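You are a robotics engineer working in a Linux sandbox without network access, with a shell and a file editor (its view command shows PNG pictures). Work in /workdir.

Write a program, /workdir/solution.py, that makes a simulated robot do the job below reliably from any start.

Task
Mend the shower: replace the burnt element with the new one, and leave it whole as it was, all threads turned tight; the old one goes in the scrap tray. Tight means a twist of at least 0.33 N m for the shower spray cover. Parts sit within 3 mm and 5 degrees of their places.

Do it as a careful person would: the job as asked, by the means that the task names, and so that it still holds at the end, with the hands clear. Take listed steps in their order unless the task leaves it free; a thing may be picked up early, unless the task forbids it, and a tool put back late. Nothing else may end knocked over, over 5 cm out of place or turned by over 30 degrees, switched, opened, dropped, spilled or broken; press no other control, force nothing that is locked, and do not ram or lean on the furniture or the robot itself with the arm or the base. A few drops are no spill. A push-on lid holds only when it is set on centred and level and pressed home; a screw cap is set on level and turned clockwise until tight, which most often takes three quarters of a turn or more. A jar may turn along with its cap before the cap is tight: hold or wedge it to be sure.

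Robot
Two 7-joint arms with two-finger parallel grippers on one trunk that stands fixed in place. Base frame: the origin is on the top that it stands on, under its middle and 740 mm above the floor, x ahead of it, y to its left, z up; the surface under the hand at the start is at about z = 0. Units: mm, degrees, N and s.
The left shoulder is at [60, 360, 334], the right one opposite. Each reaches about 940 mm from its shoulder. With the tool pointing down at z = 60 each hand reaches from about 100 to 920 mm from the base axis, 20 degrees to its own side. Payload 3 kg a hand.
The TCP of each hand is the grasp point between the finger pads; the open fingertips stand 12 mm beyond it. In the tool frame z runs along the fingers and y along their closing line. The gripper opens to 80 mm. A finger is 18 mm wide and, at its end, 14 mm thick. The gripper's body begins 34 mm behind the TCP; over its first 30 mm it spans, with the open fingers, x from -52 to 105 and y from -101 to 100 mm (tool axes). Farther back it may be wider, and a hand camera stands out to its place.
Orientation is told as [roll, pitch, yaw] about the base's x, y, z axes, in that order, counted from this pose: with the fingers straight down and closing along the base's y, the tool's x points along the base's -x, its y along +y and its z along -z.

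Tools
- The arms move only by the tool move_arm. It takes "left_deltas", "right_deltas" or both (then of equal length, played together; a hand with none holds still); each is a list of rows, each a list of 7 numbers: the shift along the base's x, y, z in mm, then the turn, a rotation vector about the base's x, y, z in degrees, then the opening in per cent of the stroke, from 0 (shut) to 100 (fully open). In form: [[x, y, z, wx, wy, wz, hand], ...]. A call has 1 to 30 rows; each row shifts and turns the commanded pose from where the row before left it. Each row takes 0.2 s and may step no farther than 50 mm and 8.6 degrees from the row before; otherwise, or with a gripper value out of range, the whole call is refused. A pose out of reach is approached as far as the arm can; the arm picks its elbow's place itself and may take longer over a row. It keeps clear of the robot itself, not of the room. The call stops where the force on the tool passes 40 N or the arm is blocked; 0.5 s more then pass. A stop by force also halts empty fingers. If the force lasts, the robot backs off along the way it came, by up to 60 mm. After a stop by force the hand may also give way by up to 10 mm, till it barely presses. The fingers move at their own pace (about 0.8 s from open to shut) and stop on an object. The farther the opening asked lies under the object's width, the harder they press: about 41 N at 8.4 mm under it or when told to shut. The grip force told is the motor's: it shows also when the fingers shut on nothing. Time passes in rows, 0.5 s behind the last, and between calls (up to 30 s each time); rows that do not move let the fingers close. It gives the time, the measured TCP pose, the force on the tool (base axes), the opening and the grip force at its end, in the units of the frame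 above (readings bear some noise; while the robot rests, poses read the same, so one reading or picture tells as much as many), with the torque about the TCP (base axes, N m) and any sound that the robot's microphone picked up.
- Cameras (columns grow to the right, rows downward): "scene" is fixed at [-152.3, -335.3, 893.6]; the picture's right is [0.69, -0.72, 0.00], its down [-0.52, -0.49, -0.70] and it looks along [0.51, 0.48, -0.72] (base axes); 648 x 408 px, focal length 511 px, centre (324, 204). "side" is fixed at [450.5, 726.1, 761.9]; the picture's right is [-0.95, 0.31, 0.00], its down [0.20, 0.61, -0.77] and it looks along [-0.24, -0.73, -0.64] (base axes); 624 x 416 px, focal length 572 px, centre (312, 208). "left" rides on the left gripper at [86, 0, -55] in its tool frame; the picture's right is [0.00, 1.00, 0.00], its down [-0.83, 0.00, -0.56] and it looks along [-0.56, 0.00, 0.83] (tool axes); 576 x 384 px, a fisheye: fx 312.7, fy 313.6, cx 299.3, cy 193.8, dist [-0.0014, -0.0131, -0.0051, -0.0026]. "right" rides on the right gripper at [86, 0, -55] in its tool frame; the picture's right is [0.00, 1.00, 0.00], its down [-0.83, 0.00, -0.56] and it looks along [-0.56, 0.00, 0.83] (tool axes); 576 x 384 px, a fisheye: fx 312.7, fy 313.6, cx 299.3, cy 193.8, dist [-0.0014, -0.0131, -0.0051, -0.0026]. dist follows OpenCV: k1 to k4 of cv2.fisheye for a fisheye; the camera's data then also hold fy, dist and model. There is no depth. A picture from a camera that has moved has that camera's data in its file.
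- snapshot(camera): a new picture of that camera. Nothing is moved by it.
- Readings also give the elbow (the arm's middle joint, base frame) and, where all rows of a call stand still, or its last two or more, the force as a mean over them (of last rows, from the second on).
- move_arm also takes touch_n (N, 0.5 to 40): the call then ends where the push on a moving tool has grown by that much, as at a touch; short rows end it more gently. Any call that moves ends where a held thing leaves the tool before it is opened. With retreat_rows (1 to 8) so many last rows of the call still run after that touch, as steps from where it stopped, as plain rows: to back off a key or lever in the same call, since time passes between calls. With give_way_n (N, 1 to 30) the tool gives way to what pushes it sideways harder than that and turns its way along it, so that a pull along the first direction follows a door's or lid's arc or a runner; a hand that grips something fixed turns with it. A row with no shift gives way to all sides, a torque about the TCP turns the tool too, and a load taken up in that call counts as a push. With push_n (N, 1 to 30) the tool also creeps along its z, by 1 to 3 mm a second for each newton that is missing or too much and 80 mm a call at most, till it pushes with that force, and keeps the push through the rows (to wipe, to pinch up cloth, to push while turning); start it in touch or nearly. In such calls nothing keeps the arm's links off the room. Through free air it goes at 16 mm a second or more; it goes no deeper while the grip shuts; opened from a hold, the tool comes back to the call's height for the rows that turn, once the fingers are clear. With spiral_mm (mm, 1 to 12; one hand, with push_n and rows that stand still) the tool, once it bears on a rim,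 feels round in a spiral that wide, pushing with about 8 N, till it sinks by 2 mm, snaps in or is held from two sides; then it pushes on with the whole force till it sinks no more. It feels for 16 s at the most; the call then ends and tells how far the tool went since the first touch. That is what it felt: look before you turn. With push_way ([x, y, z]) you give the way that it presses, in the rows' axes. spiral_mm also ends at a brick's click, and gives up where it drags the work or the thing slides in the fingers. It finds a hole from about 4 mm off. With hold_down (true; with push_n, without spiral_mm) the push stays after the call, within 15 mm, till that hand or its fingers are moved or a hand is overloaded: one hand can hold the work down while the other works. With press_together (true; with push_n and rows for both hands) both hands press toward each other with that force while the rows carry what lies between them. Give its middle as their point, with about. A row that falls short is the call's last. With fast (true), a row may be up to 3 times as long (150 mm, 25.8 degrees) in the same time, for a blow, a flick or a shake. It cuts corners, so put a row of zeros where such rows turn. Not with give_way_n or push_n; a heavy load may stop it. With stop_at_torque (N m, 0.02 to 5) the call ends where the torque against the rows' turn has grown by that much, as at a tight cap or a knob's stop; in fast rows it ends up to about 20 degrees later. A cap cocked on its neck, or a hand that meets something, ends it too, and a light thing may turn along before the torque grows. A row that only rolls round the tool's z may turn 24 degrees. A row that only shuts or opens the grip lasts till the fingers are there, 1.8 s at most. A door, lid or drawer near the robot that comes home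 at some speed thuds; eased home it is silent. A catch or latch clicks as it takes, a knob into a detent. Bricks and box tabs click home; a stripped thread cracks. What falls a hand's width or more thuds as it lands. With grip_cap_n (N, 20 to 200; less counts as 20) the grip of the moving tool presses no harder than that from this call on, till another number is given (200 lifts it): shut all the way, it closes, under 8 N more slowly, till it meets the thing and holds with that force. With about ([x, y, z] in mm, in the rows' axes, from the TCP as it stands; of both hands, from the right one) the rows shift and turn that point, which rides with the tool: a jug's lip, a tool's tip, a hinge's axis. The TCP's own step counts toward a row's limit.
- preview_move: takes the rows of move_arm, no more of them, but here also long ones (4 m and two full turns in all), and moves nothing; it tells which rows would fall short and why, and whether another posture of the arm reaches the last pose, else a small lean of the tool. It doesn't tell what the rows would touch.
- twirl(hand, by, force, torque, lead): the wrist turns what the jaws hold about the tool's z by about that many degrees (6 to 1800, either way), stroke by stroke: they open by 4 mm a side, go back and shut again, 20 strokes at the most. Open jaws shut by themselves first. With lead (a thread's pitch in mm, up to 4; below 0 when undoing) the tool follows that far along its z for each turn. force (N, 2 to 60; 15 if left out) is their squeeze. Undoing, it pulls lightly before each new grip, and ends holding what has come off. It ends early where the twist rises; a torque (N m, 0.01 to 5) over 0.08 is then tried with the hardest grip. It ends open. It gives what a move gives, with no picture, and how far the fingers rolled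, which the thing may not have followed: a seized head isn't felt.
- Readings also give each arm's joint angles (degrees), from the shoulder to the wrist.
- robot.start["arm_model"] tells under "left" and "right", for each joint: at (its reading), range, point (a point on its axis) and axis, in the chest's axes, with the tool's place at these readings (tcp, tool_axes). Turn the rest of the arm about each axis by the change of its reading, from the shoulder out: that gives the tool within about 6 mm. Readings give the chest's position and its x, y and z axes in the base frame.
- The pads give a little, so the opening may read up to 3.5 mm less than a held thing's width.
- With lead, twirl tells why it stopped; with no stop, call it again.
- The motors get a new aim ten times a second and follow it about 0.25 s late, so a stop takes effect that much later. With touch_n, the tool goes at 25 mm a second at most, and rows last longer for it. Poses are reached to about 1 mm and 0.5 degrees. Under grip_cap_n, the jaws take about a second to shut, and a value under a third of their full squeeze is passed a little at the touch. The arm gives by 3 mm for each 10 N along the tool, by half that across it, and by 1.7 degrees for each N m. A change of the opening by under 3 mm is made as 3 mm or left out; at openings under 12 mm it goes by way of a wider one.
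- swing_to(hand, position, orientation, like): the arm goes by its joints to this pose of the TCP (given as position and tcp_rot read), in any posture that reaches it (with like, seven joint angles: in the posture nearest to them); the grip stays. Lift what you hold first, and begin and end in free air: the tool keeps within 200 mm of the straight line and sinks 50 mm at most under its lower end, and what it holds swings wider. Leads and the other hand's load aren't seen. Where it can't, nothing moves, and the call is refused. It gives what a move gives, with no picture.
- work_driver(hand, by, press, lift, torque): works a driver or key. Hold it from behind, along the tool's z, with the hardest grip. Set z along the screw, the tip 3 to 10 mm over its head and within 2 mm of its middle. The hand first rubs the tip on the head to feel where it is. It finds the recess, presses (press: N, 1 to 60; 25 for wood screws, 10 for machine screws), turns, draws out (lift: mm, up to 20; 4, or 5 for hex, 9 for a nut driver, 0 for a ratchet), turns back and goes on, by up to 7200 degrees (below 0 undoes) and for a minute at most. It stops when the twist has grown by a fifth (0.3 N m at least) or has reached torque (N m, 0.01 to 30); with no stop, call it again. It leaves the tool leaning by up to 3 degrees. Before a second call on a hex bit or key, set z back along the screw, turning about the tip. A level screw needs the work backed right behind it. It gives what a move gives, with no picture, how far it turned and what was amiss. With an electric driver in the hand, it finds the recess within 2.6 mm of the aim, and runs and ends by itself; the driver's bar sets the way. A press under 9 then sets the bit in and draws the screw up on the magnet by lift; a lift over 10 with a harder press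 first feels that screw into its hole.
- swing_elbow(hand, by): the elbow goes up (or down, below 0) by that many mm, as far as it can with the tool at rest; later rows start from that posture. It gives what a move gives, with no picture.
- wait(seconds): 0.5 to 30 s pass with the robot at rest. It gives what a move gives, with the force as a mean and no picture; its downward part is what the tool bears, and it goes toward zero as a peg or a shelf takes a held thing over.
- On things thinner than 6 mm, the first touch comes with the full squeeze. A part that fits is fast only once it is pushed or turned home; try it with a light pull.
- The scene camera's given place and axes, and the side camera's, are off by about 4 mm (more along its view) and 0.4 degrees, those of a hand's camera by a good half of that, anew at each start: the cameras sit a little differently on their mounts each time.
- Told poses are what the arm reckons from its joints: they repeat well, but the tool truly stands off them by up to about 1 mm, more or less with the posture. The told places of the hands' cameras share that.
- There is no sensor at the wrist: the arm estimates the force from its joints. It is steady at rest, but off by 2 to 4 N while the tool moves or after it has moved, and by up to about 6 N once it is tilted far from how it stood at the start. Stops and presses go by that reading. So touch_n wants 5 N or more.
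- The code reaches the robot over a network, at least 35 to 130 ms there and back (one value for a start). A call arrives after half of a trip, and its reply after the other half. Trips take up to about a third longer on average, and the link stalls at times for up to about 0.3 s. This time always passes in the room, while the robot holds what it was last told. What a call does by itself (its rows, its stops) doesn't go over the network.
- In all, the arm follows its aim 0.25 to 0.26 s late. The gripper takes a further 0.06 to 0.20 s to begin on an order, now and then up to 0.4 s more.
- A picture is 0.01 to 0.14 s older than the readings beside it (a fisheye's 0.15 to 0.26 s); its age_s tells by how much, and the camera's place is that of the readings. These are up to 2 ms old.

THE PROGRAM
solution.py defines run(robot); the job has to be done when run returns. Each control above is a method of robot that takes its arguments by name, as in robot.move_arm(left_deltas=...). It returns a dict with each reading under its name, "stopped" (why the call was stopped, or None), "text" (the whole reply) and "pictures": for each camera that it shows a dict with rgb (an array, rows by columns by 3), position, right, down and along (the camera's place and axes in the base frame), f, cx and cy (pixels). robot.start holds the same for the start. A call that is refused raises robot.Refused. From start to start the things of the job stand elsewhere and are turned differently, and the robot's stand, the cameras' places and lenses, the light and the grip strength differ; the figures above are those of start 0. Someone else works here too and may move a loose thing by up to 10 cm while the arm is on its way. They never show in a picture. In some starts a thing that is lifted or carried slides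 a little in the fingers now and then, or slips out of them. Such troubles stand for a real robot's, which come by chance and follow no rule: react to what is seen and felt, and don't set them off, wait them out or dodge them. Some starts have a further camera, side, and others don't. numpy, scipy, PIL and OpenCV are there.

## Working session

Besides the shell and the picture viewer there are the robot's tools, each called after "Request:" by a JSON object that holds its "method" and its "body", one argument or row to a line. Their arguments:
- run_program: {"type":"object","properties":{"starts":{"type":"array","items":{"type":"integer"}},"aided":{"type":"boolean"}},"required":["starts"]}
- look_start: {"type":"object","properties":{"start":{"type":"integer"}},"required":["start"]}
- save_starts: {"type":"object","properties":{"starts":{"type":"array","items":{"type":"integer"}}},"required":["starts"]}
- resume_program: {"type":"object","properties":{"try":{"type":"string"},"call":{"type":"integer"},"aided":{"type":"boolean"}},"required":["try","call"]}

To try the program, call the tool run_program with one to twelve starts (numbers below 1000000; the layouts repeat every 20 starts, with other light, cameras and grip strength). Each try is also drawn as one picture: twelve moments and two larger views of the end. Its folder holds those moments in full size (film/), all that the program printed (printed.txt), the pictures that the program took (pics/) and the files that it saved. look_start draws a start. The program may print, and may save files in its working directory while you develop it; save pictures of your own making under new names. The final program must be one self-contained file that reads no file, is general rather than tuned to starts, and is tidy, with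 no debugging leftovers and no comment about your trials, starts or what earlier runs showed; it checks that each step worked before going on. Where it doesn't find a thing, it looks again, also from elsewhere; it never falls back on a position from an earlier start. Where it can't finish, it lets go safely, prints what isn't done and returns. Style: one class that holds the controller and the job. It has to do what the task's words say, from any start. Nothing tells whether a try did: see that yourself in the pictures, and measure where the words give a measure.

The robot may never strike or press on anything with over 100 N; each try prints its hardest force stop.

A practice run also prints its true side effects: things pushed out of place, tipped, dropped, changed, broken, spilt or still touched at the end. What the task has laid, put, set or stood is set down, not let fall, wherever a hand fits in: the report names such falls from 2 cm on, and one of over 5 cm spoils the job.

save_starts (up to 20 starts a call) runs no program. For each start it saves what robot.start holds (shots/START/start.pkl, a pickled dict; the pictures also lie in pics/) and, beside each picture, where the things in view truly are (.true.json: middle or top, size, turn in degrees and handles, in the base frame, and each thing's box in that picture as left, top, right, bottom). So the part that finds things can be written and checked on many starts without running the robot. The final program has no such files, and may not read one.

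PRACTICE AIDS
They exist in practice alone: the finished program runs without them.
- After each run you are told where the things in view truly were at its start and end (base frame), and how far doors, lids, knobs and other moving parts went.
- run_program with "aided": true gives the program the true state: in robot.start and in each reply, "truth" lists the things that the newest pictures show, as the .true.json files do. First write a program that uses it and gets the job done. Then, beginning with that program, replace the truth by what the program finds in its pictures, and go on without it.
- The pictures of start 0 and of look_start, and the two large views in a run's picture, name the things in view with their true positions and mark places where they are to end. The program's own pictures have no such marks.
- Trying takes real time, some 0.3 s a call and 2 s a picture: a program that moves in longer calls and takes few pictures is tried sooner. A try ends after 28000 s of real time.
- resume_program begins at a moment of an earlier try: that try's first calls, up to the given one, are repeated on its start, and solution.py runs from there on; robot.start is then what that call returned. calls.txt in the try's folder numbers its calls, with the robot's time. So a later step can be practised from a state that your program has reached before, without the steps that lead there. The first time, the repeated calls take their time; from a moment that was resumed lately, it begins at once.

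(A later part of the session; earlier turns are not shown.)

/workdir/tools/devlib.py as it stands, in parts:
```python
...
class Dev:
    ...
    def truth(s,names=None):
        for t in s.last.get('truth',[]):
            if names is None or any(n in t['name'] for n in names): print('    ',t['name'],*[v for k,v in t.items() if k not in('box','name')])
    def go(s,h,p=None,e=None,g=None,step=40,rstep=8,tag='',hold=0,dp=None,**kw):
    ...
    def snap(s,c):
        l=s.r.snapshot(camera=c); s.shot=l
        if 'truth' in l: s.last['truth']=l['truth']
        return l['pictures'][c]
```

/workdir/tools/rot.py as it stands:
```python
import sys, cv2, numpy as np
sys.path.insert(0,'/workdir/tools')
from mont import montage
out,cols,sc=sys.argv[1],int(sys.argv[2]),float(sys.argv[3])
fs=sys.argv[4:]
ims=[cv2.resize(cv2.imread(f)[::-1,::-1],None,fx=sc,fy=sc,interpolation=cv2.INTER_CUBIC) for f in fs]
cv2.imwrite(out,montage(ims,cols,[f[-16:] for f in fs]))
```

```bash
cd /workdir && ls && cat tools/devlib.py && cat exp/e13.py && cat tools/mk.sh tools/pr.sh tools/lastpics.sh
```

```text
exp
pics
runs
shots
solution.py
start0
tools
v
import numpy as np, cv2, json
from scipy.spatial.transform import Rotation as Rot
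R0=np.diag([-1.,1.,-1.])
def ori(roll=0,pitch=0,yaw=0):
    return Rot.from_euler('xyz',[roll,pitch,yaw],degrees=True).as_matrix()@R0
class Dev:
    def __init__(s,robot):
        s.r=robot; s.last=robot.start; s.p={}; s.e={}
        for h in('left','right'): s.sync(h)
        s.g={h:0 if s.last[h+'_grasp_force']>8 else min(100,s.last[h+'_gripper_width']/0.8) for h in('left','right')}
    def sync(s,h):
        s.p[h]=np.array(s.last[h+'_position'],float); e=np.array(s.last[h+'_tcp_rot'],float)
        az=np.degrees(np.arctan2(s.p[h][1]-(360 if h=='left' else -360),s.p[h][0]-60)); j7=s.last[h+'_joint angles'][6]
        y=az+(j7 if h=='left' else -j7); e[2]+=360*round((y-e[2])/360); s.e[h]=e
    def show(s,h,tag=''):
        l=s.last
        print(tag,'t',l['t'],h[0],l[h+'_position'],l[h+'_tcp_rot'],'F',l[h+'_wrist_force'],'T',l[h+'_ft_torque'],'w',l[h+'_gripper_width'],l[h+'_grasp_force'],'J',[round(x) for x in l[h+'_joint angles']],'stop',l['stopped'] and l['stopped'][:110],{k:v for k,v in l.items() if not k.startswith(('left_','right_','chest','stopped')) and 'joints allow' not in k and k not in('stops so far','t','text','pictures','truth','arm_model')})
    def truth(s,names=None):
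        for t in s.last.get('truth',[]):
            if names is None or any(n in t['name'] for n in names): print('    ',t['name'],*[v for k,v in t.items() if k not in('box','name')])
    def go(s,h,p=None,e=None,g=None,step=40,rstep=8,tag='',hold=0,dp=None,**kw):
        p0,e0=s.p[h],s.e[h]
        p=p0 if p is None else np.array(p,float); e=e0 if e is None else np.array(e,float)
        if dp is not None: p=p+dp
        if g is not None: s.g[h]=g
        if np.allclose(p,p0) and np.allclose(e[:2],0) and np.allclose(e0[:2],0) and rstep==8: rstep=22
        n=max(1,int(np.ceil(max(np.linalg.norm(p-p0)/step,np.linalg.norm(e-e0)/rstep))))
        Rs=[ori(*(e0+(e-e0)*i/n)) for i in range(n+1)]
        rows=[[*((p-p0)/n),*Rot.from_matrix(Rs[i+1]@Rs[i].T).as_rotvec(degrees=True),s.g[h]] for i in range(n)]+[[0,0,0,0,0,0,s.g[h]]]*hold
        rows=[[float(x) for x in r] for r in rows]
        s.p[h]=p; s.e[h]=e
        for i in range(0,len(rows),30):
            s.last=s.r.move_arm(**{h+'_deltas':rows[i:i+30]},**kw)
            if s.last['stopped'] or 'out of reach' in s.last['text']:
                s.sync(h); break
        if 'push_n' in kw or 'give_way_n' in kw: s.sync(h)
        s.show(h,tag)
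        if 'out of reach' in s.last['text']: raise SystemExit('reach')
        return s.last
    def campose(s,eye,target,yaw=None):
        eye=np.array(eye,float); a=np.array(target,float)-eye; a/=np.linalg.norm(a)
        if yaw is None: yaw=np.degrees(np.arctan2(a[1],a[0]))
        e=[0,np.degrees(np.arcsin(-a[2]))-55.8,yaw]
        return eye-ori(*e)@np.array([86,0,-55.]),e
    def look(s,h,eye,target,yaw=None,tag=''):
        p,e=s.campose(eye,target,yaw); s.go(h,p,e,tag=tag,hold=2)
        return s.snap(h)
    def snap(s,c):
        l=s.r.snapshot(camera=c); s.shot=l
        if 'truth' in l: s.last['truth']=l['truth']
        return l['pictures'][c]
def run(robot):
    d=Dev(robot); h='right'; sh=d.show; quiet=lambda *a:None
    N=['cover']
    d.show=quiet
    d.go(h,[431,-301,240],[0,0,0]); d.go(h,[431,-301,58],hold=2); d.go(h,g=0,hold=2); d.go(h,[431,-301,230]); d.go(h,[275,0,230],[0,0,230],hold=2); d.snap(h); d.truth(N)
    for dx,dy in [(0,1.5),(0,2.5),(0,3.5),(0,0)]:
        d.show=quiet
        d.go(h,[275+dx,dy,170],step=10,hold=2); d.snap(h); print(dx,dy,d.last['right_position']); d.truth(N)
        d.show=sh
        for i in range(9):
            d.go(h,dp=[0,0,-3],step=1.5,hold=2)
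            if d.last['right_wrist_force'][2]>6: break
        d.snap(h); d.truth(N)
        d.show=quiet
        if dy: d.go(h,[275+dx,dy,170],step=3)
    d.show=sh
    for k in range(5):
        for j in range(3):
            d.go(h,e=d.e[h]-[0,0,88],dp=[0,0,-.49],rstep=15,hold=2,stop_at_torque=0.35); d.snap(h); d.truth(N)
            if d.last['stopped']: print(d.last['text']); return
        d.show=quiet
        d.go(h,g=95,hold=2); d.go(h,e=d.e[h]+[0,0,264],dp=[0,0,1.5],hold=1); d.go(h,g=0,hold=2); d.go(h,dp=[0,0,-1.5])
        d.show=sh
#!/bin/bash
cat /workdir/tools/devlib.py "$1" > /workdir/solution.py
#!/bin/bash
R=$(ls -d /workdir/runs/* | tail -1); [ -n "$1" ] && R=/workdir/runs/$1
echo $R; grep -v "leaflet\|'scrap" $R/printed.txt | cut -c1-${W:-330} | sed "s/J \[[^]]*\] stop/stop/; s/stop None {}//"; tail -1 $R/calls.txt; ls $R/pics | grep png | tr '\n' ' '
#!/bin/bash
# lastpics.sh cam n sedexpr cols scale
P=$(ls -d /workdir/runs/* | tail -1)/pics
python3 /workdir/tools/rot.py /workdir/v/a.png ${4:-2} ${5:-1.4} $(ls $P/*_$1.png | tail -$2 | sed -n "${3:-p}")
```

```bash
cd /workdir && cat tools/kin.py && ls exp runs shots shots/1 shots/1/pics && cat shots/1/pics/*left*.true.json | head -150
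```

```text
import numpy as np, pickle
from scipy.spatial.transform import Rotation as Rot
for i in (0,1,7,17):
    d=pickle.load(open(f'/workdir/shots/{i}/start.pkl','rb'))
    for h in ('left','right'):
        m=d['arm_model'][h]
        # take the model back to zero angles
        P=np.array(m['point']);A=np.array(m['axis']);q=np.array(m['at']);tcp=np.array(m['tcp']);T=np.array(m['tool_axes'])
        for j in range(7):
            R=Rot.from_rotvec(-A[j]/np.linalg.norm(A[j])*q[j],degrees=True).as_matrix()
            P[j+1:]=(P[j+1:]-P[j])@R.T+P[j]; A[j+1:]=A[j+1:]@R.T; tcp=R@(tcp-P[j])+P[j]; T=T@R.T
        print(i,h,np.round(P,1).tolist(),np.round(A,2).tolist(),tcp.round(1),T.round(2).tolist())
exp:
e1.py
e10.py
e11.py
e12.py
e13.py
e2.py
e3.py
e4.py
e5.py
e6.py
e7.py
e8.py
e9.py

runs:
002_start1
003_start1
004_start1
005_start1
006_start1
007_start1
008_start1
009_start1
010_start1
011_start1
012_start1
013_start1
014_start1
015_start1

shots:
0
1
10
11
12
13
14
15
16
17
18
19
2
3
4
5
6
7
8
9

shots/1:
pics
start.pkl

shots/1/pics:
000_left.json
000_left.png
000_left.true.json
000_right.json
000_right.png
000_right.true.json
000_scene.json
000_scene.png
000_scene.true.json
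000_side.json
000_side.png
000_side.true.json
{"time_s": 0.0, "things": [{"name": "new element", "centre": [304.0, -244.0, 12.0], "size": [23.0, 23.0, 47.0], "yaw": -52.0, "tilt": 90, "foot_top_z": [-2.0, 25.0], "box": [-9, -21, 25, 26]}, {"name": "shower spray cover", "centre": [275.0, 0.0, 121.0], "size": [101.0, 101.0, 67.0], "yaw": -90.0, "tilt": 0, "foot_top_z": [87.0, 154.0], "box": [-1, -115, 131, 9]}, {"name": "scrap", "top": [260.0, 185.0, 4.0], "size": [114.0, 94.0], "yaw": -90.0}, {"name": "electric shower leaflet", "centre": [604.0, 23.0, 133.0], "size": [420.0, 193.0, 265.0], "yaw": -91.0, "tilt": 0, "foot_top_z": [0.0, 265.0], "box": [-23, 66, 284, 337]}, {"name": "scrap tray", "centre": [260.0, 185.0, 15.0], "size": [120.0, 100.0, 30.0], "yaw": -90.0, "tilt": 0, "foot_top_z": [0.0, 30.0], "box": [152, -147, 291, -63]}]}
```

```bash
cd /workdir && cat > exp/e14.py <<'EOF'
def run(robot):
    d=Dev(robot); h='right'; sh=d.show; quiet=lambda *a:None
    N=['cover']
    d.show=quiet
    def cov():
        d.snap(h); return [t for t in d.last['truth'] if 'cover' in t['name']][0]
    d.go(h,[431,-301,240],[0,0,0],hold=2); c=cov(); print(c)
    d.go(h,[c['centre'][0],c['centre'][1],110],hold=2); c=cov(); print(c)
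    d.go(h,[c['centre'][0],c['centre'][1],58],hold=2); d.go(h,g=0,hold=2); d.go(h,dp=[0,0,170]); d.go(h,[275,0,230],[0,0,230],hold=2); d.snap(h); d.truth(N)
    for dx,dy in [(0,1.5),(0,2.5),(0,3.5),(0,0)]:
        d.show=quiet
        d.go(h,[275+dx,dy,170],step=10,hold=2); d.snap(h); print(dx,dy,d.last['right_position']); d.truth(N)
        d.show=sh
        for i in range(9):
            d.go(h,dp=[0,0,-3],step=1.5,hold=2)
            if d.last['right_wrist_force'][2]>6: break
        d.snap(h); d.truth(N)
        d.show=quiet
        if dy: d.go(h,[275+dx,dy,170],step=3)
    d.show=sh
    for k in range(5):
        for j in range(3):
            d.go(h,e=d.e[h]-[0,0,88],dp=[0,0,-.49],rstep=15,hold=2,stop_at_torque=0.35); d.snap(h); d.truth(N)
            if d.last['stopped']: print(d.last['text']); return
        d.show=quiet
        d.go(h,g=95,hold=2); d.go(h,e=d.e[h]+[0,0,264],dp=[0,0,1.5],hold=1); d.go(h,g=0,hold=2); d.go(h,dp=[0,0,-1.5])
        d.show=sh
EOF
tools/mk.sh exp/e14.py
```

```text
(no output)
```

Request:
{"method": "resume_program", "body": {
  "try": "014",
  "call": 258,
  "aided": true
}}

```text
refused: try: one of 004_start1, 005_start1, 006_start1, 007_start1, 008_start1, 009_start1, 010_start1, 011_start1, 012_start1, 013_start1, 014_start1, 015_start1
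```

Request:
{"method": "resume_program", "body": {
  "try": "014_start1",
  "call": 258,
  "aided": true
}}

```text
start 1: the program ran to its end; ended at 450 s after 74 calls; force stops 0; side effects: pe cover is still touched; picture: runs/016_start1/film.png
truly, at the start (base frame, mm): new element middle [304.0, -244.0, 12.0], turned -52.0 degrees; shower spray cover middle [275.0, 0.0, 121.0], turned -90.0 degrees; scrap top [260.0, 185.0, 4.0], turned -90.0 degrees; electric shower leaflet middle [604.0, 23.0, 133.0], turned -91.0 degrees; scrap tray middle [260.0, 185.0, 15.0], turned -90.0 degrees
truly, at the end (base frame, mm): red shower seal middle [275.0, 0.0, 113.0], turned -89.0 degrees; shower strainer middle [275.0, 1.0, 138.0], turned -89.0 degrees; new element middle [304.0, -244.0, 12.0], turned -52.0 degrees; blue heating chamber middle [275.0, 0.0, 113.0], turned -89.0 degrees; shower spray cover middle [275.0, 0.0, 123.0], turned 6.0 degrees; scrap top [260.0, 185.0, 4.0], turned -90.0 degrees; scrap tray middle [260.0, 185.0, 15.0], turned -90.0 degrees; electric shower leaflet middle [604.0, 23.0, 133.0], turned -91.0 degrees
 shower spray cover [275.0, 0.0, 126.0] [101.0, 101.0, 67.0] 176.0 0 [93.0, 160.0]
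 t 408.2 r [274.4, -0.4, 150.9] [-0.1, 0.4, 54.3] F [-6.5, -7.7, 12.9] T [-0.17, 0.2, 0.11] w 56.4 39.7 J [32, -2, 28, 153, 2, 30, 4] stop None {}
     shower spray cover [275.0, 0.0, 126.0] [101.0, 101.0, 67.0] 88.0 0 [92.0, 159.0]
 t 410.6 r [274.4, -0.1, 150.7] [-0.2, 0.2, -33.9] F [-6.7, -7.1, 11.0] T [0.43, 0.0, -0.04] w 56.4 39.9 J [30, -2, 30, 153, 3, 29, 91] stop None {}
     shower spray cover [275.0, 0.0, 125.0] [101.0, 101.0, 67.0] 0.0 0 [92.0, 159.0]
 t 426.1 r [276.4, -1.6, 149.5] [-0.1, 0.3, 141.9] F [-1.8, -11.9, 13.1] T [-0.07, -0.18, -0.11] w 57.2 40.3 J [33, -2, 27, 153, 1, 29, -84] stop None {}
     shower spray cover [275.0, 0.0, 125.0] [101.0, 101.0, 67.0] -90.0 0 [91.0, 158.0]
 t 429.7 r [273.1, -2.3, 148.9] [-0.2, 0.2, 54.2] F [-12.1, -15.7, 17.6] T [-0.08, -0.05, -0.19] w 57.2 40.2 J [32, -2, 28, 153, 2, 29, 4] stop None {}
     shower spray cover [275.0, 0.0, 124.0] [101.0, 101.0, 67.0] -177.0 0 [91.0, 158.0]
 t 433.3 r [272.6, 0.8, 148.4] [-0.3, 0.0, -34.0] F [-12.3, -2.9, 14.4] T [-0.26, 0.25, 0.13] w 57.2 39.9 J [30, -2, 30, 153, 2, 29, 92] stop None {}
     shower spray cover [275.0, 0.0, 124.0] [101.0, 101.0, 67.0] 94.0 0 [90.0, 157.0]
 t 449.8 r [276.5, -1.9, 148.0] [0.0, 0.3, 142.0] F [0.0, 0.1, 0.5] T [0.05, 0.33, 0.04] w 57.7 39.7 J [32, -2, 27, 153, 1, 29, -84] stop stopped in row 7 (right hand): the torque grew by the amount asked; the commanded pose is now the measured one {}
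     shower spray cover [275.0, 0.0, 123.0] [101.0, 101.0, 67.0] 6.0 0 [90.0, 157.0]
t: 449.8
left_position: [418.9, 300.7, 329.8]
left_tcp_rot: [-0.1, 0.0, -59.9]
left_wrist_force: [0.0, 0.5, -1.3]
left_ft_torque: [0.1, -0.1, -0.07]
left_gripper_width: 80.1
left_grasp_force: 0.0
left_joint angles: [14.5, -32.9, -4.8, 150.8, -2.9, 62.1, -48.1]
left_elbow: [-38.0, 391.9, 644.0]
right_position: [276.5, -1.9, 148.0]
right_tcp_rot: [0.0, 0.3, 142.0]
right_wrist_force: [0.0, 0.1, 0.5]
right_ft_torque: [0.05, 0.33, 0.04]
right_gripper_width: 57.7
right_grasp_force: 39.7
right_joint angles: [31.9, -1.8, 27.2, 152.9, 1.0, 28.7, -83.7]
right_elbow: [94.1, -294.0, 652.1]
right joints allow a turn about the tool's z of: [200.0, -120.0]
chest position: [0.1, 0.2, 334.0]
chest axes: [[1.0, 0.0, 0.0], [0.0, 1.0, 0.0], [0.0, 0.0, 1.0]]
stops so far: 2, the hardest at 44 N
stopped in row 7 (right hand): the torque grew by the amount asked; the commanded pose is now the measured one
```

```bash
cd /workdir && W=260 tools/pr.sh
```

```text
/workdir/runs/016_start1
{'name': 'shower spray cover', 'centre': [431.0, -301.0, 34.0], 'size': [101.0, 101.0, 67.0], 'yaw': 32.0, 'tilt': 0, 'foot_top_z': [0.0, 67.0]}
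{'name': 'shower spray cover', 'centre': [476.0, -280.0, 34.0], 'size': [101.0, 101.0, 67.0], 'yaw': 33.0, 'tilt': 0, 'foot_top_z': [0.0, 67.0]}
     shower spray cover [277.0, 1.0, 206.0] [101.0, 101.0, 67.0] -97.0 0 [172.0, 240.0]
0 1.5 [275.9, 2.0, 170.0]
     shower spray cover [277.0, 3.0, 146.0] [101.0, 101.0, 67.0] -97.0 0 [112.0, 179.0]
 t 358.1 r [276.2, 2.2, 167.5] [-0.1, 0.2, -130.3] F [-0.1, -0.4, -0.4] T [0.03, -0.15, -0.21] w 56.4 40.0 
 t 359.5 r [275.9, 2.2, 163.8] [-0.1, 0.2, -130.3] F [0.4, -0.2, 0.5] T [0.06, 0.07, 0.05] w 56.4 39.7 
 t 361.0 r [275.8, 2.3, 160.7] [-0.1, 0.2, -130.3] F [-0.7, 0.8, -0.1] T [0.15, -0.32, 0.0] w 56.4 39.9 
 t 362.4 r [275.9, 2.4, 158.0] [-0.1, 0.2, -130.3] F [-0.3, -0.1, 0.4] T [0.01, 0.02, -0.11] w 56.4 39.7 
 t 363.9 r [276.0, 2.5, 156.6] [-0.1, 0.0, -130.3] F [-1.3, -2.2, 3.7] T [0.06, 0.06, -0.06] w 56.4 40.2 
 t 365.3 r [276.0, 2.5, 156.1] [-0.1, -0.2, -130.2] F [-2.7, -4.0, 10.3] T [-0.07, 0.15, -0.08] w 56.4 40.0 
     shower spray cover [277.0, 3.0, 132.0] [101.0, 101.0, 67.0] -97.0 1 [97.0, 166.0]
0 2.5 [276.0, 3.0, 169.9]
     shower spray cover [277.0, 3.0, 145.0] [101.0, 101.0, 67.0] -97.0 0 [111.0, 179.0]
 t 370.1 r [275.9, 3.1, 167.0] [-0.1, 0.2, -130.3] F [-0.2, -0.3, -0.2] T [0.12, -0.1, -0.05] w 56.4 39.3 
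 t 371.5 r [276.0, 3.3, 164.1] [-0.1, 0.2, -130.3] F [-0.1, 0.1, 0.1] T [0.2, -0.04, 0.07] w 56.4 39.7 
 t 373.0 r [275.9, 3.2, 161.2] [-0.1, 0.2, -130.3] F [-0.1, 0.3, 0.0] T [-0.05, -0.04, 0.04] w 56.4 40.1 
 t 374.4 r [276.1, 3.1, 158.2] [-0.1, 0.2, -130.3] F [0.8, 0.7, 0.2] T [-0.17, 0.22, -0.06] w 56.4 39.7 
 t 375.8 r [276.0, 3.0, 156.8] [0.0, 0.0, -130.3] F [-0.9, -1.3, 5.6] T [-0.2, -0.01, -0.03] w 56.4 40.1 
 t 377.3 r [276.1, 2.9, 156.5] [0.0, -0.2, -130.2] F [-1.9, -2.8, 10.7] T [-0.31, 0.05, -0.02] w 56.4 39.9 
     shower spray cover [277.0, 3.0, 132.0] [101.0, 101.0, 67.0] -97.0 1 [97.0, 166.0]
0 3.5 [276.5, 4.6, 170.1]
     shower spray cover [277.0, 5.0, 145.0] [101.0, 101.0, 67.0] -97.0 1 [111.0, 180.0]
 t 382.1 r [276.4, 4.4, 167.8] [-0.1, 0.2, -130.3] F [-0.8, -0.9, -0.3] T [0.09, -0.15, 0.02] w 56.4 39.5 
 t 383.5 r [276.3, 4.3, 164.2] [-0.1, 0.2, -130.3] F [-0.6, -0.7, -0.6] T [0.15, -0.1, 0.01] w 56.4 39.8 
 t 384.9 r [276.5, 4.3, 161.3] [-0.1, 0.2, -130.3] F [0.7, -0.5, -0.2] T [0.18, -0.01, -0.03] w 56.4 39.8 
 t 386.4 r [276.5, 4.1, 158.3] [-0.1, 0.2, -130.3] F [0.1, -0.9, -0.2] T [0.0, 0.0, -0.12] w 56.4 39.8 
 t 387.8 r [276.1, 4.0, 157.4] [0.1, 0.0, -130.2] F [0.4, -3.3, 4.7] T [-0.06, -0.12, -0.03] w 56.4 39.8 
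 t 389.3 r [276.4, 3.6, 156.8] [0.1, -0.2, -130.3] F [-1.9, -4.0, 10.7] T [-0.09, 0.01, -0.14] w 56.4 39.8 
     shower spray cover [277.0, 4.0, 132.0] [101.0, 101.0, 67.0] -97.0 1 [97.0, 167.0]
0 0 [275.4, 0.5, 170.0]
     shower spray cover [276.0, 1.0, 146.0] [101.0, 101.0, 67.0] -97.0 1 [111.0, 180.0]
 t 394.1 r [275.8, 0.7, 167.0] [-0.1, 0.2, -130.3] F [-0.1, 0.0, -0.2] T [0.01, -0.01, -0.07] w 56.4 39.7 
 t 395.5 r [275.6, 0.7, 164.0] [-0.1, 0.2, -130.3] F [-0.8, -0.4, -0.6] T [0.09, -0.16, 0.01] w 56.4 39.8 
 t 396.9 r [275.7, 0.8, 161.3] [-0.1, 0.2, -130.3] F [0.0, -0.4, -0.1] T [0.03, 0.15, 0.06] w 56.4 39.2 
 t 398.4 r [275.8, 1.0, 158.4] [-0.1, 0.2, -130.3] F [0.2, -0.1, 0.6] T [0.16, -0.08, 0.14] w 56.4 40.0 
 t 399.8 r [275.7, 1.1, 155.4] [-0.1, 0.2, -130.3] F [0.1, -0.6, 1.1] T [0.11, -0.16, -0.13] w 56.4 40.2 
 t 401.2 r [275.7, 0.9, 152.8] [-0.2, 0.2, -130.3] F [-0.5, -1.7, 3.7] T [0.26, -0.06, -0.06] w 56.7 40.0 
 t 402.7 r [275.6, 0.8, 152.6] [-0.3, 0.4, -130.3] F [-1.8, -4.6, 9.7] T [0.23, 0.05, -0.14] w 56.7 40.1 
     shower spray cover [276.0, 1.0, 127.0] [101.0, 101.0, 67.0] -96.0 2 [92.0, 163.0]
 t 405.9 r [274.7, -0.4, 151.4] [0.0, 0.4, 142.0] F [-6.7, -5.1, 10.9] T [0.05, -0.13, 0.05] w 56.4 39.6 
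     shower spray cover [275.0, 0.0, 126.0] [101.0, 101.0, 67.0] 176.0 0 [93.0, 160.0]
 t 408.2 r [274.4, -0.4, 150.9] [-0.1, 0.4, 54.3] F [-6.5, -7.7, 12.9] T [-0.17, 0.2, 0.11] w 56.4 39.7 
     shower spray cover [275.0, 0.0, 126.0] [101.0, 101.0, 67.0] 88.0 0 [92.0, 159.0]
 t 410.6 r [274.4, -0.1, 150.7] [-0.2, 0.2, -33.9] F [-6.7, -7.1, 11.0] T [0.43, 0.0, -0.04] w 56.4 39.9 
     shower spray cover [275.0, 0.0, 125.0] [101.0, 101.0, 67.0] 0.0 0 [92.0, 159.0]
 t 426.1 r [276.4, -1.6, 149.5] [-0.1, 0.3, 141.9] F [-1.8, -11.9, 13.1] T [-0.07, -0.18, -0.11] w 57.2 40.3 
     shower spray cover [275.0, 0.0, 125.0] [101.0, 101.0, 67.0] -90.0 0 [91.0, 158.0]
 t 429.7 r [273.1, -2.3, 148.9] [-0.2, 0.2, 54.2] F [-12.1, -15.7, 17.6] T [-0.08, -0.05, -0.19] w 57.2 40.2 
     shower spray cover [275.0, 0.0, 124.0] [101.0, 101.0, 67.0] -177.0 0 [91.0, 158.0]
 t 433.3 r [272.6, 0.8, 148.4] [-0.3, 0.0, -34.0] F [-12.3, -2.9, 14.4] T [-0.26, 0.25, 0.13] w 57.2 39.9 
     shower spray cover [275.0, 0.0, 124.0] [101.0, 101.0, 67.0] 94.0 0 [90.0, 157.0]
 t 449.8 r [276.5, -1.9, 148.0] [0.0, 0.3, 142.0] F [0.0, 0.1, 0.5] T [0.05, 0.33, 0.04] w 57.7 39.7 stop stopped in row 7 (right hand): the torque grew by the amount asked; the commanded pose is now the measured one {}
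     shower spray cover [275.0, 0.0, 123.0] [101.0, 101.0, 67.0] 6.0 0 [90.0, 157.0]
t: 449.8
left_position: [418.9, 300.7, 329.8]
left_tcp_rot: [-0.1, 0.0, -59.9]
left_wrist_force: [0.0, 0.5, -1.3]
left_ft_torque: [0.1, -0.1, -0.07]
left_gripper_width: 80.1
left_grasp_force: 0.0
left_joint angles: [14.5, -32.9, -4.8, 150.8, -2.9, 62.1, -48.1]
left_elbow: [-38.0, 391.9, 644.0]
right_position: [276.5, -1.9, 148.0]
right_tcp_rot: [0.0, 0.3, 142.0]
right_wrist_force: [0.0, 0.1, 0.5]
right_ft_torque: [0.05, 0.33, 0.04]
right_gripper_width: 57.7
right_grasp_force: 39.7
right_joint angles: [31.9, -1.8, 27.2, 152.9, 1.0, 28.7, -83.7]
right_elbow: [94.1, -294.0, 652.1]
right joints allow a turn about the tool's z of: [200.0, -120.0]
chest position: [0.1, 0.2, 334.0]
chest axes: [[1.0, 0.0, 0.0], [0.0, 1.0, 0.0], [0.0, 0.0, 1.0]]
stops so far: 2, the hardest at 44 N
stopped in row 7 (right hand): the torque grew by the amount asked; the commanded pose is now the measured one
332 449.9 s snapshot
307_right.png 309_right.png 311_right.png 317_right.png 320_right.png 327_right.png 330_right.png 338_right.png 341_right.png 348_right.png 351_right.png 360_right.png 362_right.png 364_right.png 366_right.png 374_right.png 376_right.png 378_right.png 386_right.png 
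```

```bash
cd /workdir && grep -n "twirl" exp/*.py | cut -c1-250; grep -n "twirl" runs/*/calls.txt | head; grep -h -i "roll\|twist" runs/00[2-5]*/printed.txt | cut -c1-400 | head -20
```

```text
exp/e2.py:8:    d.last=robot.twirl(hand=h,by=-900,force=40,lead=-3); print(d.last['text']); d.sync(h)
runs/003_start1/calls.txt:12:12 74.0 s twirl
runs/004_start1/calls.txt:12:12 74.0 s twirl
fingers rolled: -781.0
```

```bash
cd /workdir && cat runs/003_start1/printed.txt | cut -c1-400 | tail -40; cat > exp/e15.py <<'EOF'
def run(robot):
    d=Dev(robot); h='right'; sh=d.show; quiet=lambda *a:None
    N=['cover']
    d.snap(h); d.truth(N)
    # own strokes, reading torque at rest after each 22 degrees
    for k in range(2):
        for j in range(11):
            d.go(h,e=d.e[h]-[0,0,22],dp=[0,0,-.12],rstep=22,hold=3); d.snap(h); d.truth(N)
            if d.last['right_ft_torque'][2]>0.8: print('tight'); return
        d.show=quiet
        d.go(h,g=95,hold=2); d.go(h,e=d.e[h]+[0,0,242],dp=[0,0,1.],hold=1); d.go(h,g=0,hold=2); d.go(h,dp=[0,0,-1.])
        d.show=sh
EOF
tools/mk.sh exp/e15.py
```

```text
 t 2.2 left [401.0, 329.6, 330.9] [0.0, 0.0, -0.1] F [-0.2, -0.5, -1.3] T [0.19, -0.01, -0.15] w 80.1 0.0 J [3.7, -37.4, 1.3, 153.8, 0.8, 63.5, 4.3] stop None {"left joints allow a turn about the tool's z of": [270.0, -170.0]}
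 t 5.2 right [274.8, 0.5, 260.7] [-0.1, 0.0, 0.1] F [-0.9, -0.5, 0.2] T [0.12, -0.16, -0.06] w 80.1 0.1 J [24.6, -19.8, 34.6, 147.6, 14.5, 50.0, 48.0] stop None {"right joints allow a turn about the tool's z of": [100.0, -270.0]}
     {'name': 'shower spray cover', 'centre': [275.0, 0.0, 121.0], 'size': [101.0, 101.0, 67.0], 'yaw': -90.0, 'tilt': 0, 'foot_top_z': [87.0, 154.0]}
 t 6.8 right [275.1, 0.3, 191.0] [-0.1, 0.0, 0.1] F [-0.5, -0.4, -0.6] T [-0.04, -0.11, -0.15] w 80.1 0.1 J [22.2, -10.0, 38.1, 151.4, 10.2, 37.0, 51.6] stop None {"right joints allow a turn about the tool's z of": [100.0, -260.0]}
 t 8.3 right [275.2, 0.5, 146.7] [-0.1, 0.0, 0.1] F [0.5, -0.3, 0.0] T [0.17, 0.0, 0.02] w 80.1 0.1 J [19.9, -1.6, 39.6, 152.6, 2.0, 28.7, 57.6] stop None {"right joints allow a turn about the tool's z of": [60.0, -260.0]}
 t 10.5 right [275.1, -0.4, 146.7] [-0.2, 0.1, 0.1] F [0.8, -0.6, 1.1] T [0.05, 0.06, -0.04] w 57.2 40.0 J [19.9, -1.6, 39.6, 152.7, 2.1, 28.8, 57.6] stop None {"right joints allow a turn about the tool's z of": [60.0, -260.0]}
t: 74.0
left_position: [400.9, 329.6, 330.7]
left_tcp_rot: [0.0, 0.0, -0.1]
left_wrist_force: [-0.6, -0.8, -1.6]
left_mean force: [-0.65, -0.8, -1.55]
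left_ft_torque: [0.21, -0.08, -0.17]
left_gripper_width: 80.1
left_grasp_force: 0.1
left_joint angles: [3.7, -37.4, 1.3, 153.9, 0.8, 63.5, 4.3]
left_elbow: [-65.9, 366.1, 634.9]
right_position: [274.6, -0.2, 153.3]
right_tcp_rot: [0.1, -0.5, -119.2]
right_wrist_force: [-0.6, -0.1, -0.1]
right_mean force: [-0.55, -0.14, -0.05]
right_ft_torque: [-0.01, -0.06, -0.14]
right_gripper_width: 72.0
right_grasp_force: 0.0
right_joint angles: [33.4, -2.5, 26.1, 152.4, 1.9, 30.3, -182.9]
right_elbow: [89.8, -296.0, 653.0]
chest position: [0.1, 0.2, 334.0]
chest axes: [[1.0, 0.0, 0.0], [0.0, 1.0, 0.0], [0.0, 0.0, 1.0]]
fingers rolled: -781.0
strokes: 6
     {'name': 'new element', 'centre': [304.0, -244.0, 12.0], 'size': [23.0, 23.0, 47.0], 'yaw': -52.0, 'tilt': 90, 'foot_top_z': [-2.0, 25.0]}
     {'name': 'shower spray cover', 'centre': [275.0, 0.0, 125.0], 'size': [101.0, 101.0, 67.0], 'yaw': -28.0, 'tilt': 0, 'foot_top_z': [91.0, 158.0]}
     {'name': 'scrap', 'top': [260.0, 185.0, 4.0], 'size': [114.0, 94.0], 'yaw': -90.0}
     {'name': 'scrap tray', 'centre': [260.0, 185.0, 15.0], 'size': [120.0, 100.0, 30.0], 'yaw': -90.0, 'tilt': 0, 'foot_top_z': [0.0, 30.0]}
     {'name': 'electric shower leaflet', 'centre': [604.0, 23.0, 133.0], 'size': [420.0, 193.0, 265.0], 'yaw': -91.0, 'tilt': 0, 'foot_top_z': [0.0, 265.0]}
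     {'name': 'new element', 'centre': [304.0, -244.0, 12.0], 'size': [23.0, 23.0, 47.0], 'yaw': -52.0, 'tilt': 90, 'foot_top_z': [-2.0, 25.0]}
     {'name': 'shower spray cover', 'centre': [275.0, 0.0, 125.0], 'size': [101.0, 101.0, 67.0], 'yaw': -28.0, 'tilt': 0, 'foot_top_z': [91.0, 158.0]}
     {'name': 'scrap', 'top': [260.0, 185.0, 4.0], 'size': [114.0, 94.0], 'yaw': -90.0}
     {'name': 'scrap tray', 'centre': [260.0, 185.0, 15.0], 'size': [120.0, 100.0, 30.0], 'yaw': -90.0, 'tilt': 0, 'foot_top_z': [0.0, 30.0]}
     {'name': 'electric shower leaflet', 'centre': [604.0, 23.0, 133.0], 'size': [420.0, 193.0, 265.0], 'yaw': -91.0, 'tilt': 0, 'foot_top_z': [0.0, 265.0]}
```

Request:
{"method": "resume_program", "body": {
  "try": "016_start1",
  "call": 332,
  "aided": true
}}

```text
start 1: the program ran to its end; ended at 511 s after 55 calls; force stops 1, the hardest at 40 N; side effects: pe cover is still touched; picture: runs/017_start1/film.png
truly, at the start (base frame, mm): new element middle [304.0, -244.0, 12.0], turned -52.0 degrees; shower spray cover middle [275.0, 0.0, 121.0], turned -90.0 degrees; scrap top [260.0, 185.0, 4.0], turned -90.0 degrees; electric shower leaflet middle [604.0, 23.0, 133.0], turned -91.0 degrees; scrap tray middle [260.0, 185.0, 15.0], turned -90.0 degrees
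truly, at the end (base frame, mm): red shower seal middle [275.0, 0.0, 113.0], turned -89.0 degrees; shower strainer middle [275.0, 1.0, 138.0], turned -89.0 degrees; new element middle [304.0, -244.0, 12.0], turned -52.0 degrees; blue heating chamber middle [275.0, 0.0, 113.0], turned -89.0 degrees; shower spray cover middle [275.0, 0.0, 121.0], turned -96.0 degrees; scrap top [260.0, 185.0, 4.0], turned -90.0 degrees; scrap tray middle [260.0, 185.0, 15.0], turned -90.0 degrees; electric shower leaflet middle [604.0, 23.0, 133.0], turned -91.0 degrees
0 0 [88.0, 155.0]
 t 484.0 r [275.8, -3.7, 146.4] [0.0, 0.2, 113.2] F [11.3, 13.2, -25.8] T [-0.06, 0.53, -0.22] w 56.4 37.8 J [-6, -4, 66, 153, 7, 29, -59] stop stopped in row 2 (right hand): the force on the tool passed its limit at 40 N (the readings are from after the {}
     shower spray cover [275.0, 0.0, 122.0] [101.0, 101.0, 67.0] 102.0 0 [88.0, 155.0]
 t 485.6 r [274.7, -3.5, 146.3] [0.2, 0.3, 91.9] F [-0.9, 12.1, -19.6] T [-0.05, -0.25, -0.18] w 56.4 38.0 J [-8, -4, 68, 153, 8, 29, -38] stop None {}
     shower spray cover [275.0, 0.0, 122.0] [101.0, 101.0, 67.0] 81.0 0 [88.0, 155.0]
 t 487.2 r [273.3, -3.3, 146.4] [-0.5, 0.3, 70.1] F [-0.8, -4.0, 3.8] T [0.41, 0.8, -0.28] w 56.4 37.7 J [-9, -5, 70, 153, 8, 29, -16] stop None {}
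     shower spray cover [275.0, 0.0, 122.0] [101.0, 101.0, 67.0] 59.0 0 [88.0, 155.0]
 t 488.8 r [272.4, -2.4, 146.3] [-0.4, 0.4, 47.9] F [-3.0, -0.3, -0.3] T [1.11, 1.11, -0.09] w 56.4 36.9 J [-11, -5, 72, 153, 9, 29, 5] stop None {}
     shower spray cover [275.0, 0.0, 122.0] [101.0, 101.0, 67.0] 37.0 0 [88.0, 155.0]
 t 490.3 r [272.0, -1.7, 146.0] [0.0, 0.8, 25.8] F [-13.7, 1.1, 4.2] T [-0.14, 0.06, -0.14] w 56.4 37.4 J [-17, -6, 78, 153, 13, 30, 24] stop None {}
     shower spray cover [275.0, 0.0, 121.0] [101.0, 101.0, 67.0] 14.0 0 [88.0, 155.0]
 t 491.9 r [272.0, -0.6, 146.0] [0.0, 0.6, 3.9] F [-17.3, 2.5, 10.2] T [-0.13, -0.62, 0.14] w 56.4 37.1 J [-20, -8, 82, 152, 16, 30, 44] stop None {}
     shower spray cover [275.0, 0.0, 121.0] [101.0, 101.0, 67.0] -8.0 0 [88.0, 155.0]
 t 493.5 r [272.1, 0.4, 145.7] [-0.1, 0.7, -17.9] F [-15.3, 10.9, 3.5] T [-0.28, -0.39, -0.02] w 56.4 37.9 J [-24, -11, 87, 152, 23, 31, 60] stop None {}
     shower spray cover [275.0, 0.0, 121.0] [101.0, 101.0, 67.0] -29.0 0 [88.0, 155.0]
 t 495.1 r [272.7, 1.2, 145.8] [-0.1, 0.6, -40.1] F [-12.4, 12.3, -0.4] T [-0.2, -0.45, 0.0] w 56.4 37.3 J [-25, -15, 89, 151, 30, 32, 78] stop None {}
     shower spray cover [275.0, 0.0, 121.0] [101.0, 101.0, 67.0] -51.0 0 [88.0, 155.0]
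 t 496.6 r [273.5, 1.7, 145.6] [-0.1, 1.0, -62.1] F [-9.2, 16.4, 0.6] T [-0.32, -0.19, -0.07] w 56.4 37.1 J [-26, -20, 91, 151, 38, 34, 94] stop None {}
     shower spray cover [275.0, 0.0, 121.0] [101.0, 101.0, 67.0] -73.0 0 [87.0, 154.0]
 t 498.2 r [274.2, 1.7, 145.3] [0.0, 0.9, -84.1] F [-2.6, 13.4, 1.2] T [0.44, -0.1, -0.09] w 56.4 37.8 J [-27, -28, 92, 150, 49, 40, 109] stop None {}
     shower spray cover [275.0, 0.0, 121.0] [101.0, 101.0, 67.0] -96.0 0 [87.0, 154.0]
```

```bash
cd /workdir && grep -v "shower spray" runs/017_start1/printed.txt | cut -c1-330
```

```text
 t 451.5 r [275.9, -2.8, 148.1] [0.0, 0.4, 119.8] F [-1.3, -3.9, 0.7] T [0.03, -0.07, 0.04] w 57.7 40.0 J [31, -2, 28, 153, 1, 29, -62] stop None {}
 t 453.1 r [275.2, -2.8, 147.7] [0.0, 0.4, 98.2] F [-3.8, -3.8, 1.6] T [0.1, -0.04, -0.02] w 57.7 39.9 J [31, -2, 28, 153, 1, 29, -40] stop None {}
 t 454.7 r [274.0, -2.8, 147.5] [0.0, 0.5, 76.0] F [-9.6, -5.0, 3.9] T [0.19, -0.13, 0.02] w 57.7 39.7 J [30, -2, 29, 153, 2, 29, -18] stop None {}
 t 456.2 r [272.9, -2.5, 147.5] [-0.1, 0.6, 54.1] F [-10.6, -2.3, 1.9] T [0.36, -0.12, 0.11] w 57.7 40.1 J [30, -2, 30, 153, 2, 29, 4] stop None {}
 t 457.8 r [272.2, -1.6, 147.2] [-0.1, 0.6, 32.1] F [-12.0, -0.8, 2.9] T [0.4, 0.03, -0.13] w 57.7 39.8 J [30, -2, 30, 153, 2, 29, 26] stop None {}
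 t 459.4 r [271.9, -0.8, 147.1] [-0.1, 0.5, 10.4] F [-14.6, 2.2, 1.8] T [0.1, 0.04, 0.14] w 57.7 40.5 J [29, -2, 31, 153, 2, 29, 47] stop None {}
 t 461.0 r [271.9, 0.1, 147.2] [-0.1, 0.5, -11.9] F [-14.2, 6.7, 2.0] T [0.12, 0.09, 0.07] w 57.7 39.8 J [29, -2, 31, 153, 3, 29, 69] stop None {}
 t 462.6 r [272.4, 1.3, 146.9] [-0.2, 0.4, -33.7] F [-13.1, 10.3, -0.2] T [0.11, 0.1, 0.03] w 57.7 39.6 J [28, -2, 32, 153, 2, 29, 91] stop None {}
 t 464.1 r [272.9, 2.0, 146.6] [-0.1, 0.3, -56.0] F [-10.1, 11.7, -1.1] T [0.31, 0.02, -0.01] w 57.7 40.3 J [28, -1, 32, 153, 2, 29, 114] stop None {}
 t 467.0 r [274.2, 1.3, 146.7] [0.0, 0.7, -78.0] F [1.3, 22.0, -20.2] T [-0.02, 0.59, -0.2] w 57.7 40.3 J [-24, -12, 87, 152, 26, 31, 119] stop None {}
 t 468.8 r [274.7, 0.9, 146.5] [-0.1, 0.5, -100.3] F [-0.2, 8.9, -2.0] T [0.56, 0.27, -0.16] w 57.7 39.7 J [-26, -38, 92, 148, 58, 47, 119] stop None {}
 t 482.9 r [276.0, -3.3, 146.4] [-0.1, 0.4, 120.2] F [2.3, -8.5, 7.8] T [-0.35, 0.54, -0.25] w 56.7 38.8 J [-6, -4, 66, 153, 6, 29, -66] stop None {}
 t 484.0 r [275.8, -3.7, 146.4] [0.0, 0.2, 113.2] F [11.3, 13.2, -25.8] T [-0.06, 0.53, -0.22] w 56.4 37.8 J [-6, -4, 66, 153, 7, 29, -59] stop stopped in row 2 (right hand): the force on the tool passed its limit at 40 N (the readings are from after the {}
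 t 485.6 r [274.7, -3.5, 146.3] [0.2, 0.3, 91.9] F [-0.9, 12.1, -19.6] T [-0.05, -0.25, -0.18] w 56.4 38.0 J [-8, -4, 68, 153, 8, 29, -38] stop None {}
 t 487.2 r [273.3, -3.3, 146.4] [-0.5, 0.3, 70.1] F [-0.8, -4.0, 3.8] T [0.41, 0.8, -0.28] w 56.4 37.7 J [-9, -5, 70, 153, 8, 29, -16] stop None {}
 t 488.8 r [272.4, -2.4, 146.3] [-0.4, 0.4, 47.9] F [-3.0, -0.3, -0.3] T [1.11, 1.11, -0.09] w 56.4 36.9 J [-11, -5, 72, 153, 9, 29, 5] stop None {}
 t 490.3 r [272.0, -1.7, 146.0] [0.0, 0.8, 25.8] F [-13.7, 1.1, 4.2] T [-0.14, 0.06, -0.14] w 56.4 37.4 J [-17, -6, 78, 153, 13, 30, 24] stop None {}
 t 491.9 r [272.0, -0.6, 146.0] [0.0, 0.6, 3.9] F [-17.3, 2.5, 10.2] T [-0.13, -0.62, 0.14] w 56.4 37.1 J [-20, -8, 82, 152, 16, 30, 44] stop None {}
 t 493.5 r [272.1, 0.4, 145.7] [-0.1, 0.7, -17.9] F [-15.3, 10.9, 3.5] T [-0.28, -0.39, -0.02] w 56.4 37.9 J [-24, -11, 87, 152, 23, 31, 60] stop None {}
 t 495.1 r [272.7, 1.2, 145.8] [-0.1, 0.6, -40.1] F [-12.4, 12.3, -0.4] T [-0.2, -0.45, 0.0] w 56.4 37.3 J [-25, -15, 89, 151, 30, 32, 78] stop None {}
 t 496.6 r [273.5, 1.7, 145.6] [-0.1, 1.0, -62.1] F [-9.2, 16.4, 0.6] T [-0.32, -0.19, -0.07] w 56.4 37.1 J [-26, -20, 91, 151, 38, 34, 94] stop None {}
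 t 498.2 r [274.2, 1.7, 145.3] [0.0, 0.9, -84.1] F [-2.6, 13.4, 1.2] T [0.44, -0.1, -0.09] w 56.4 37.8 J [-27, -28, 92, 150, 49, 40, 109] stop None {}
```

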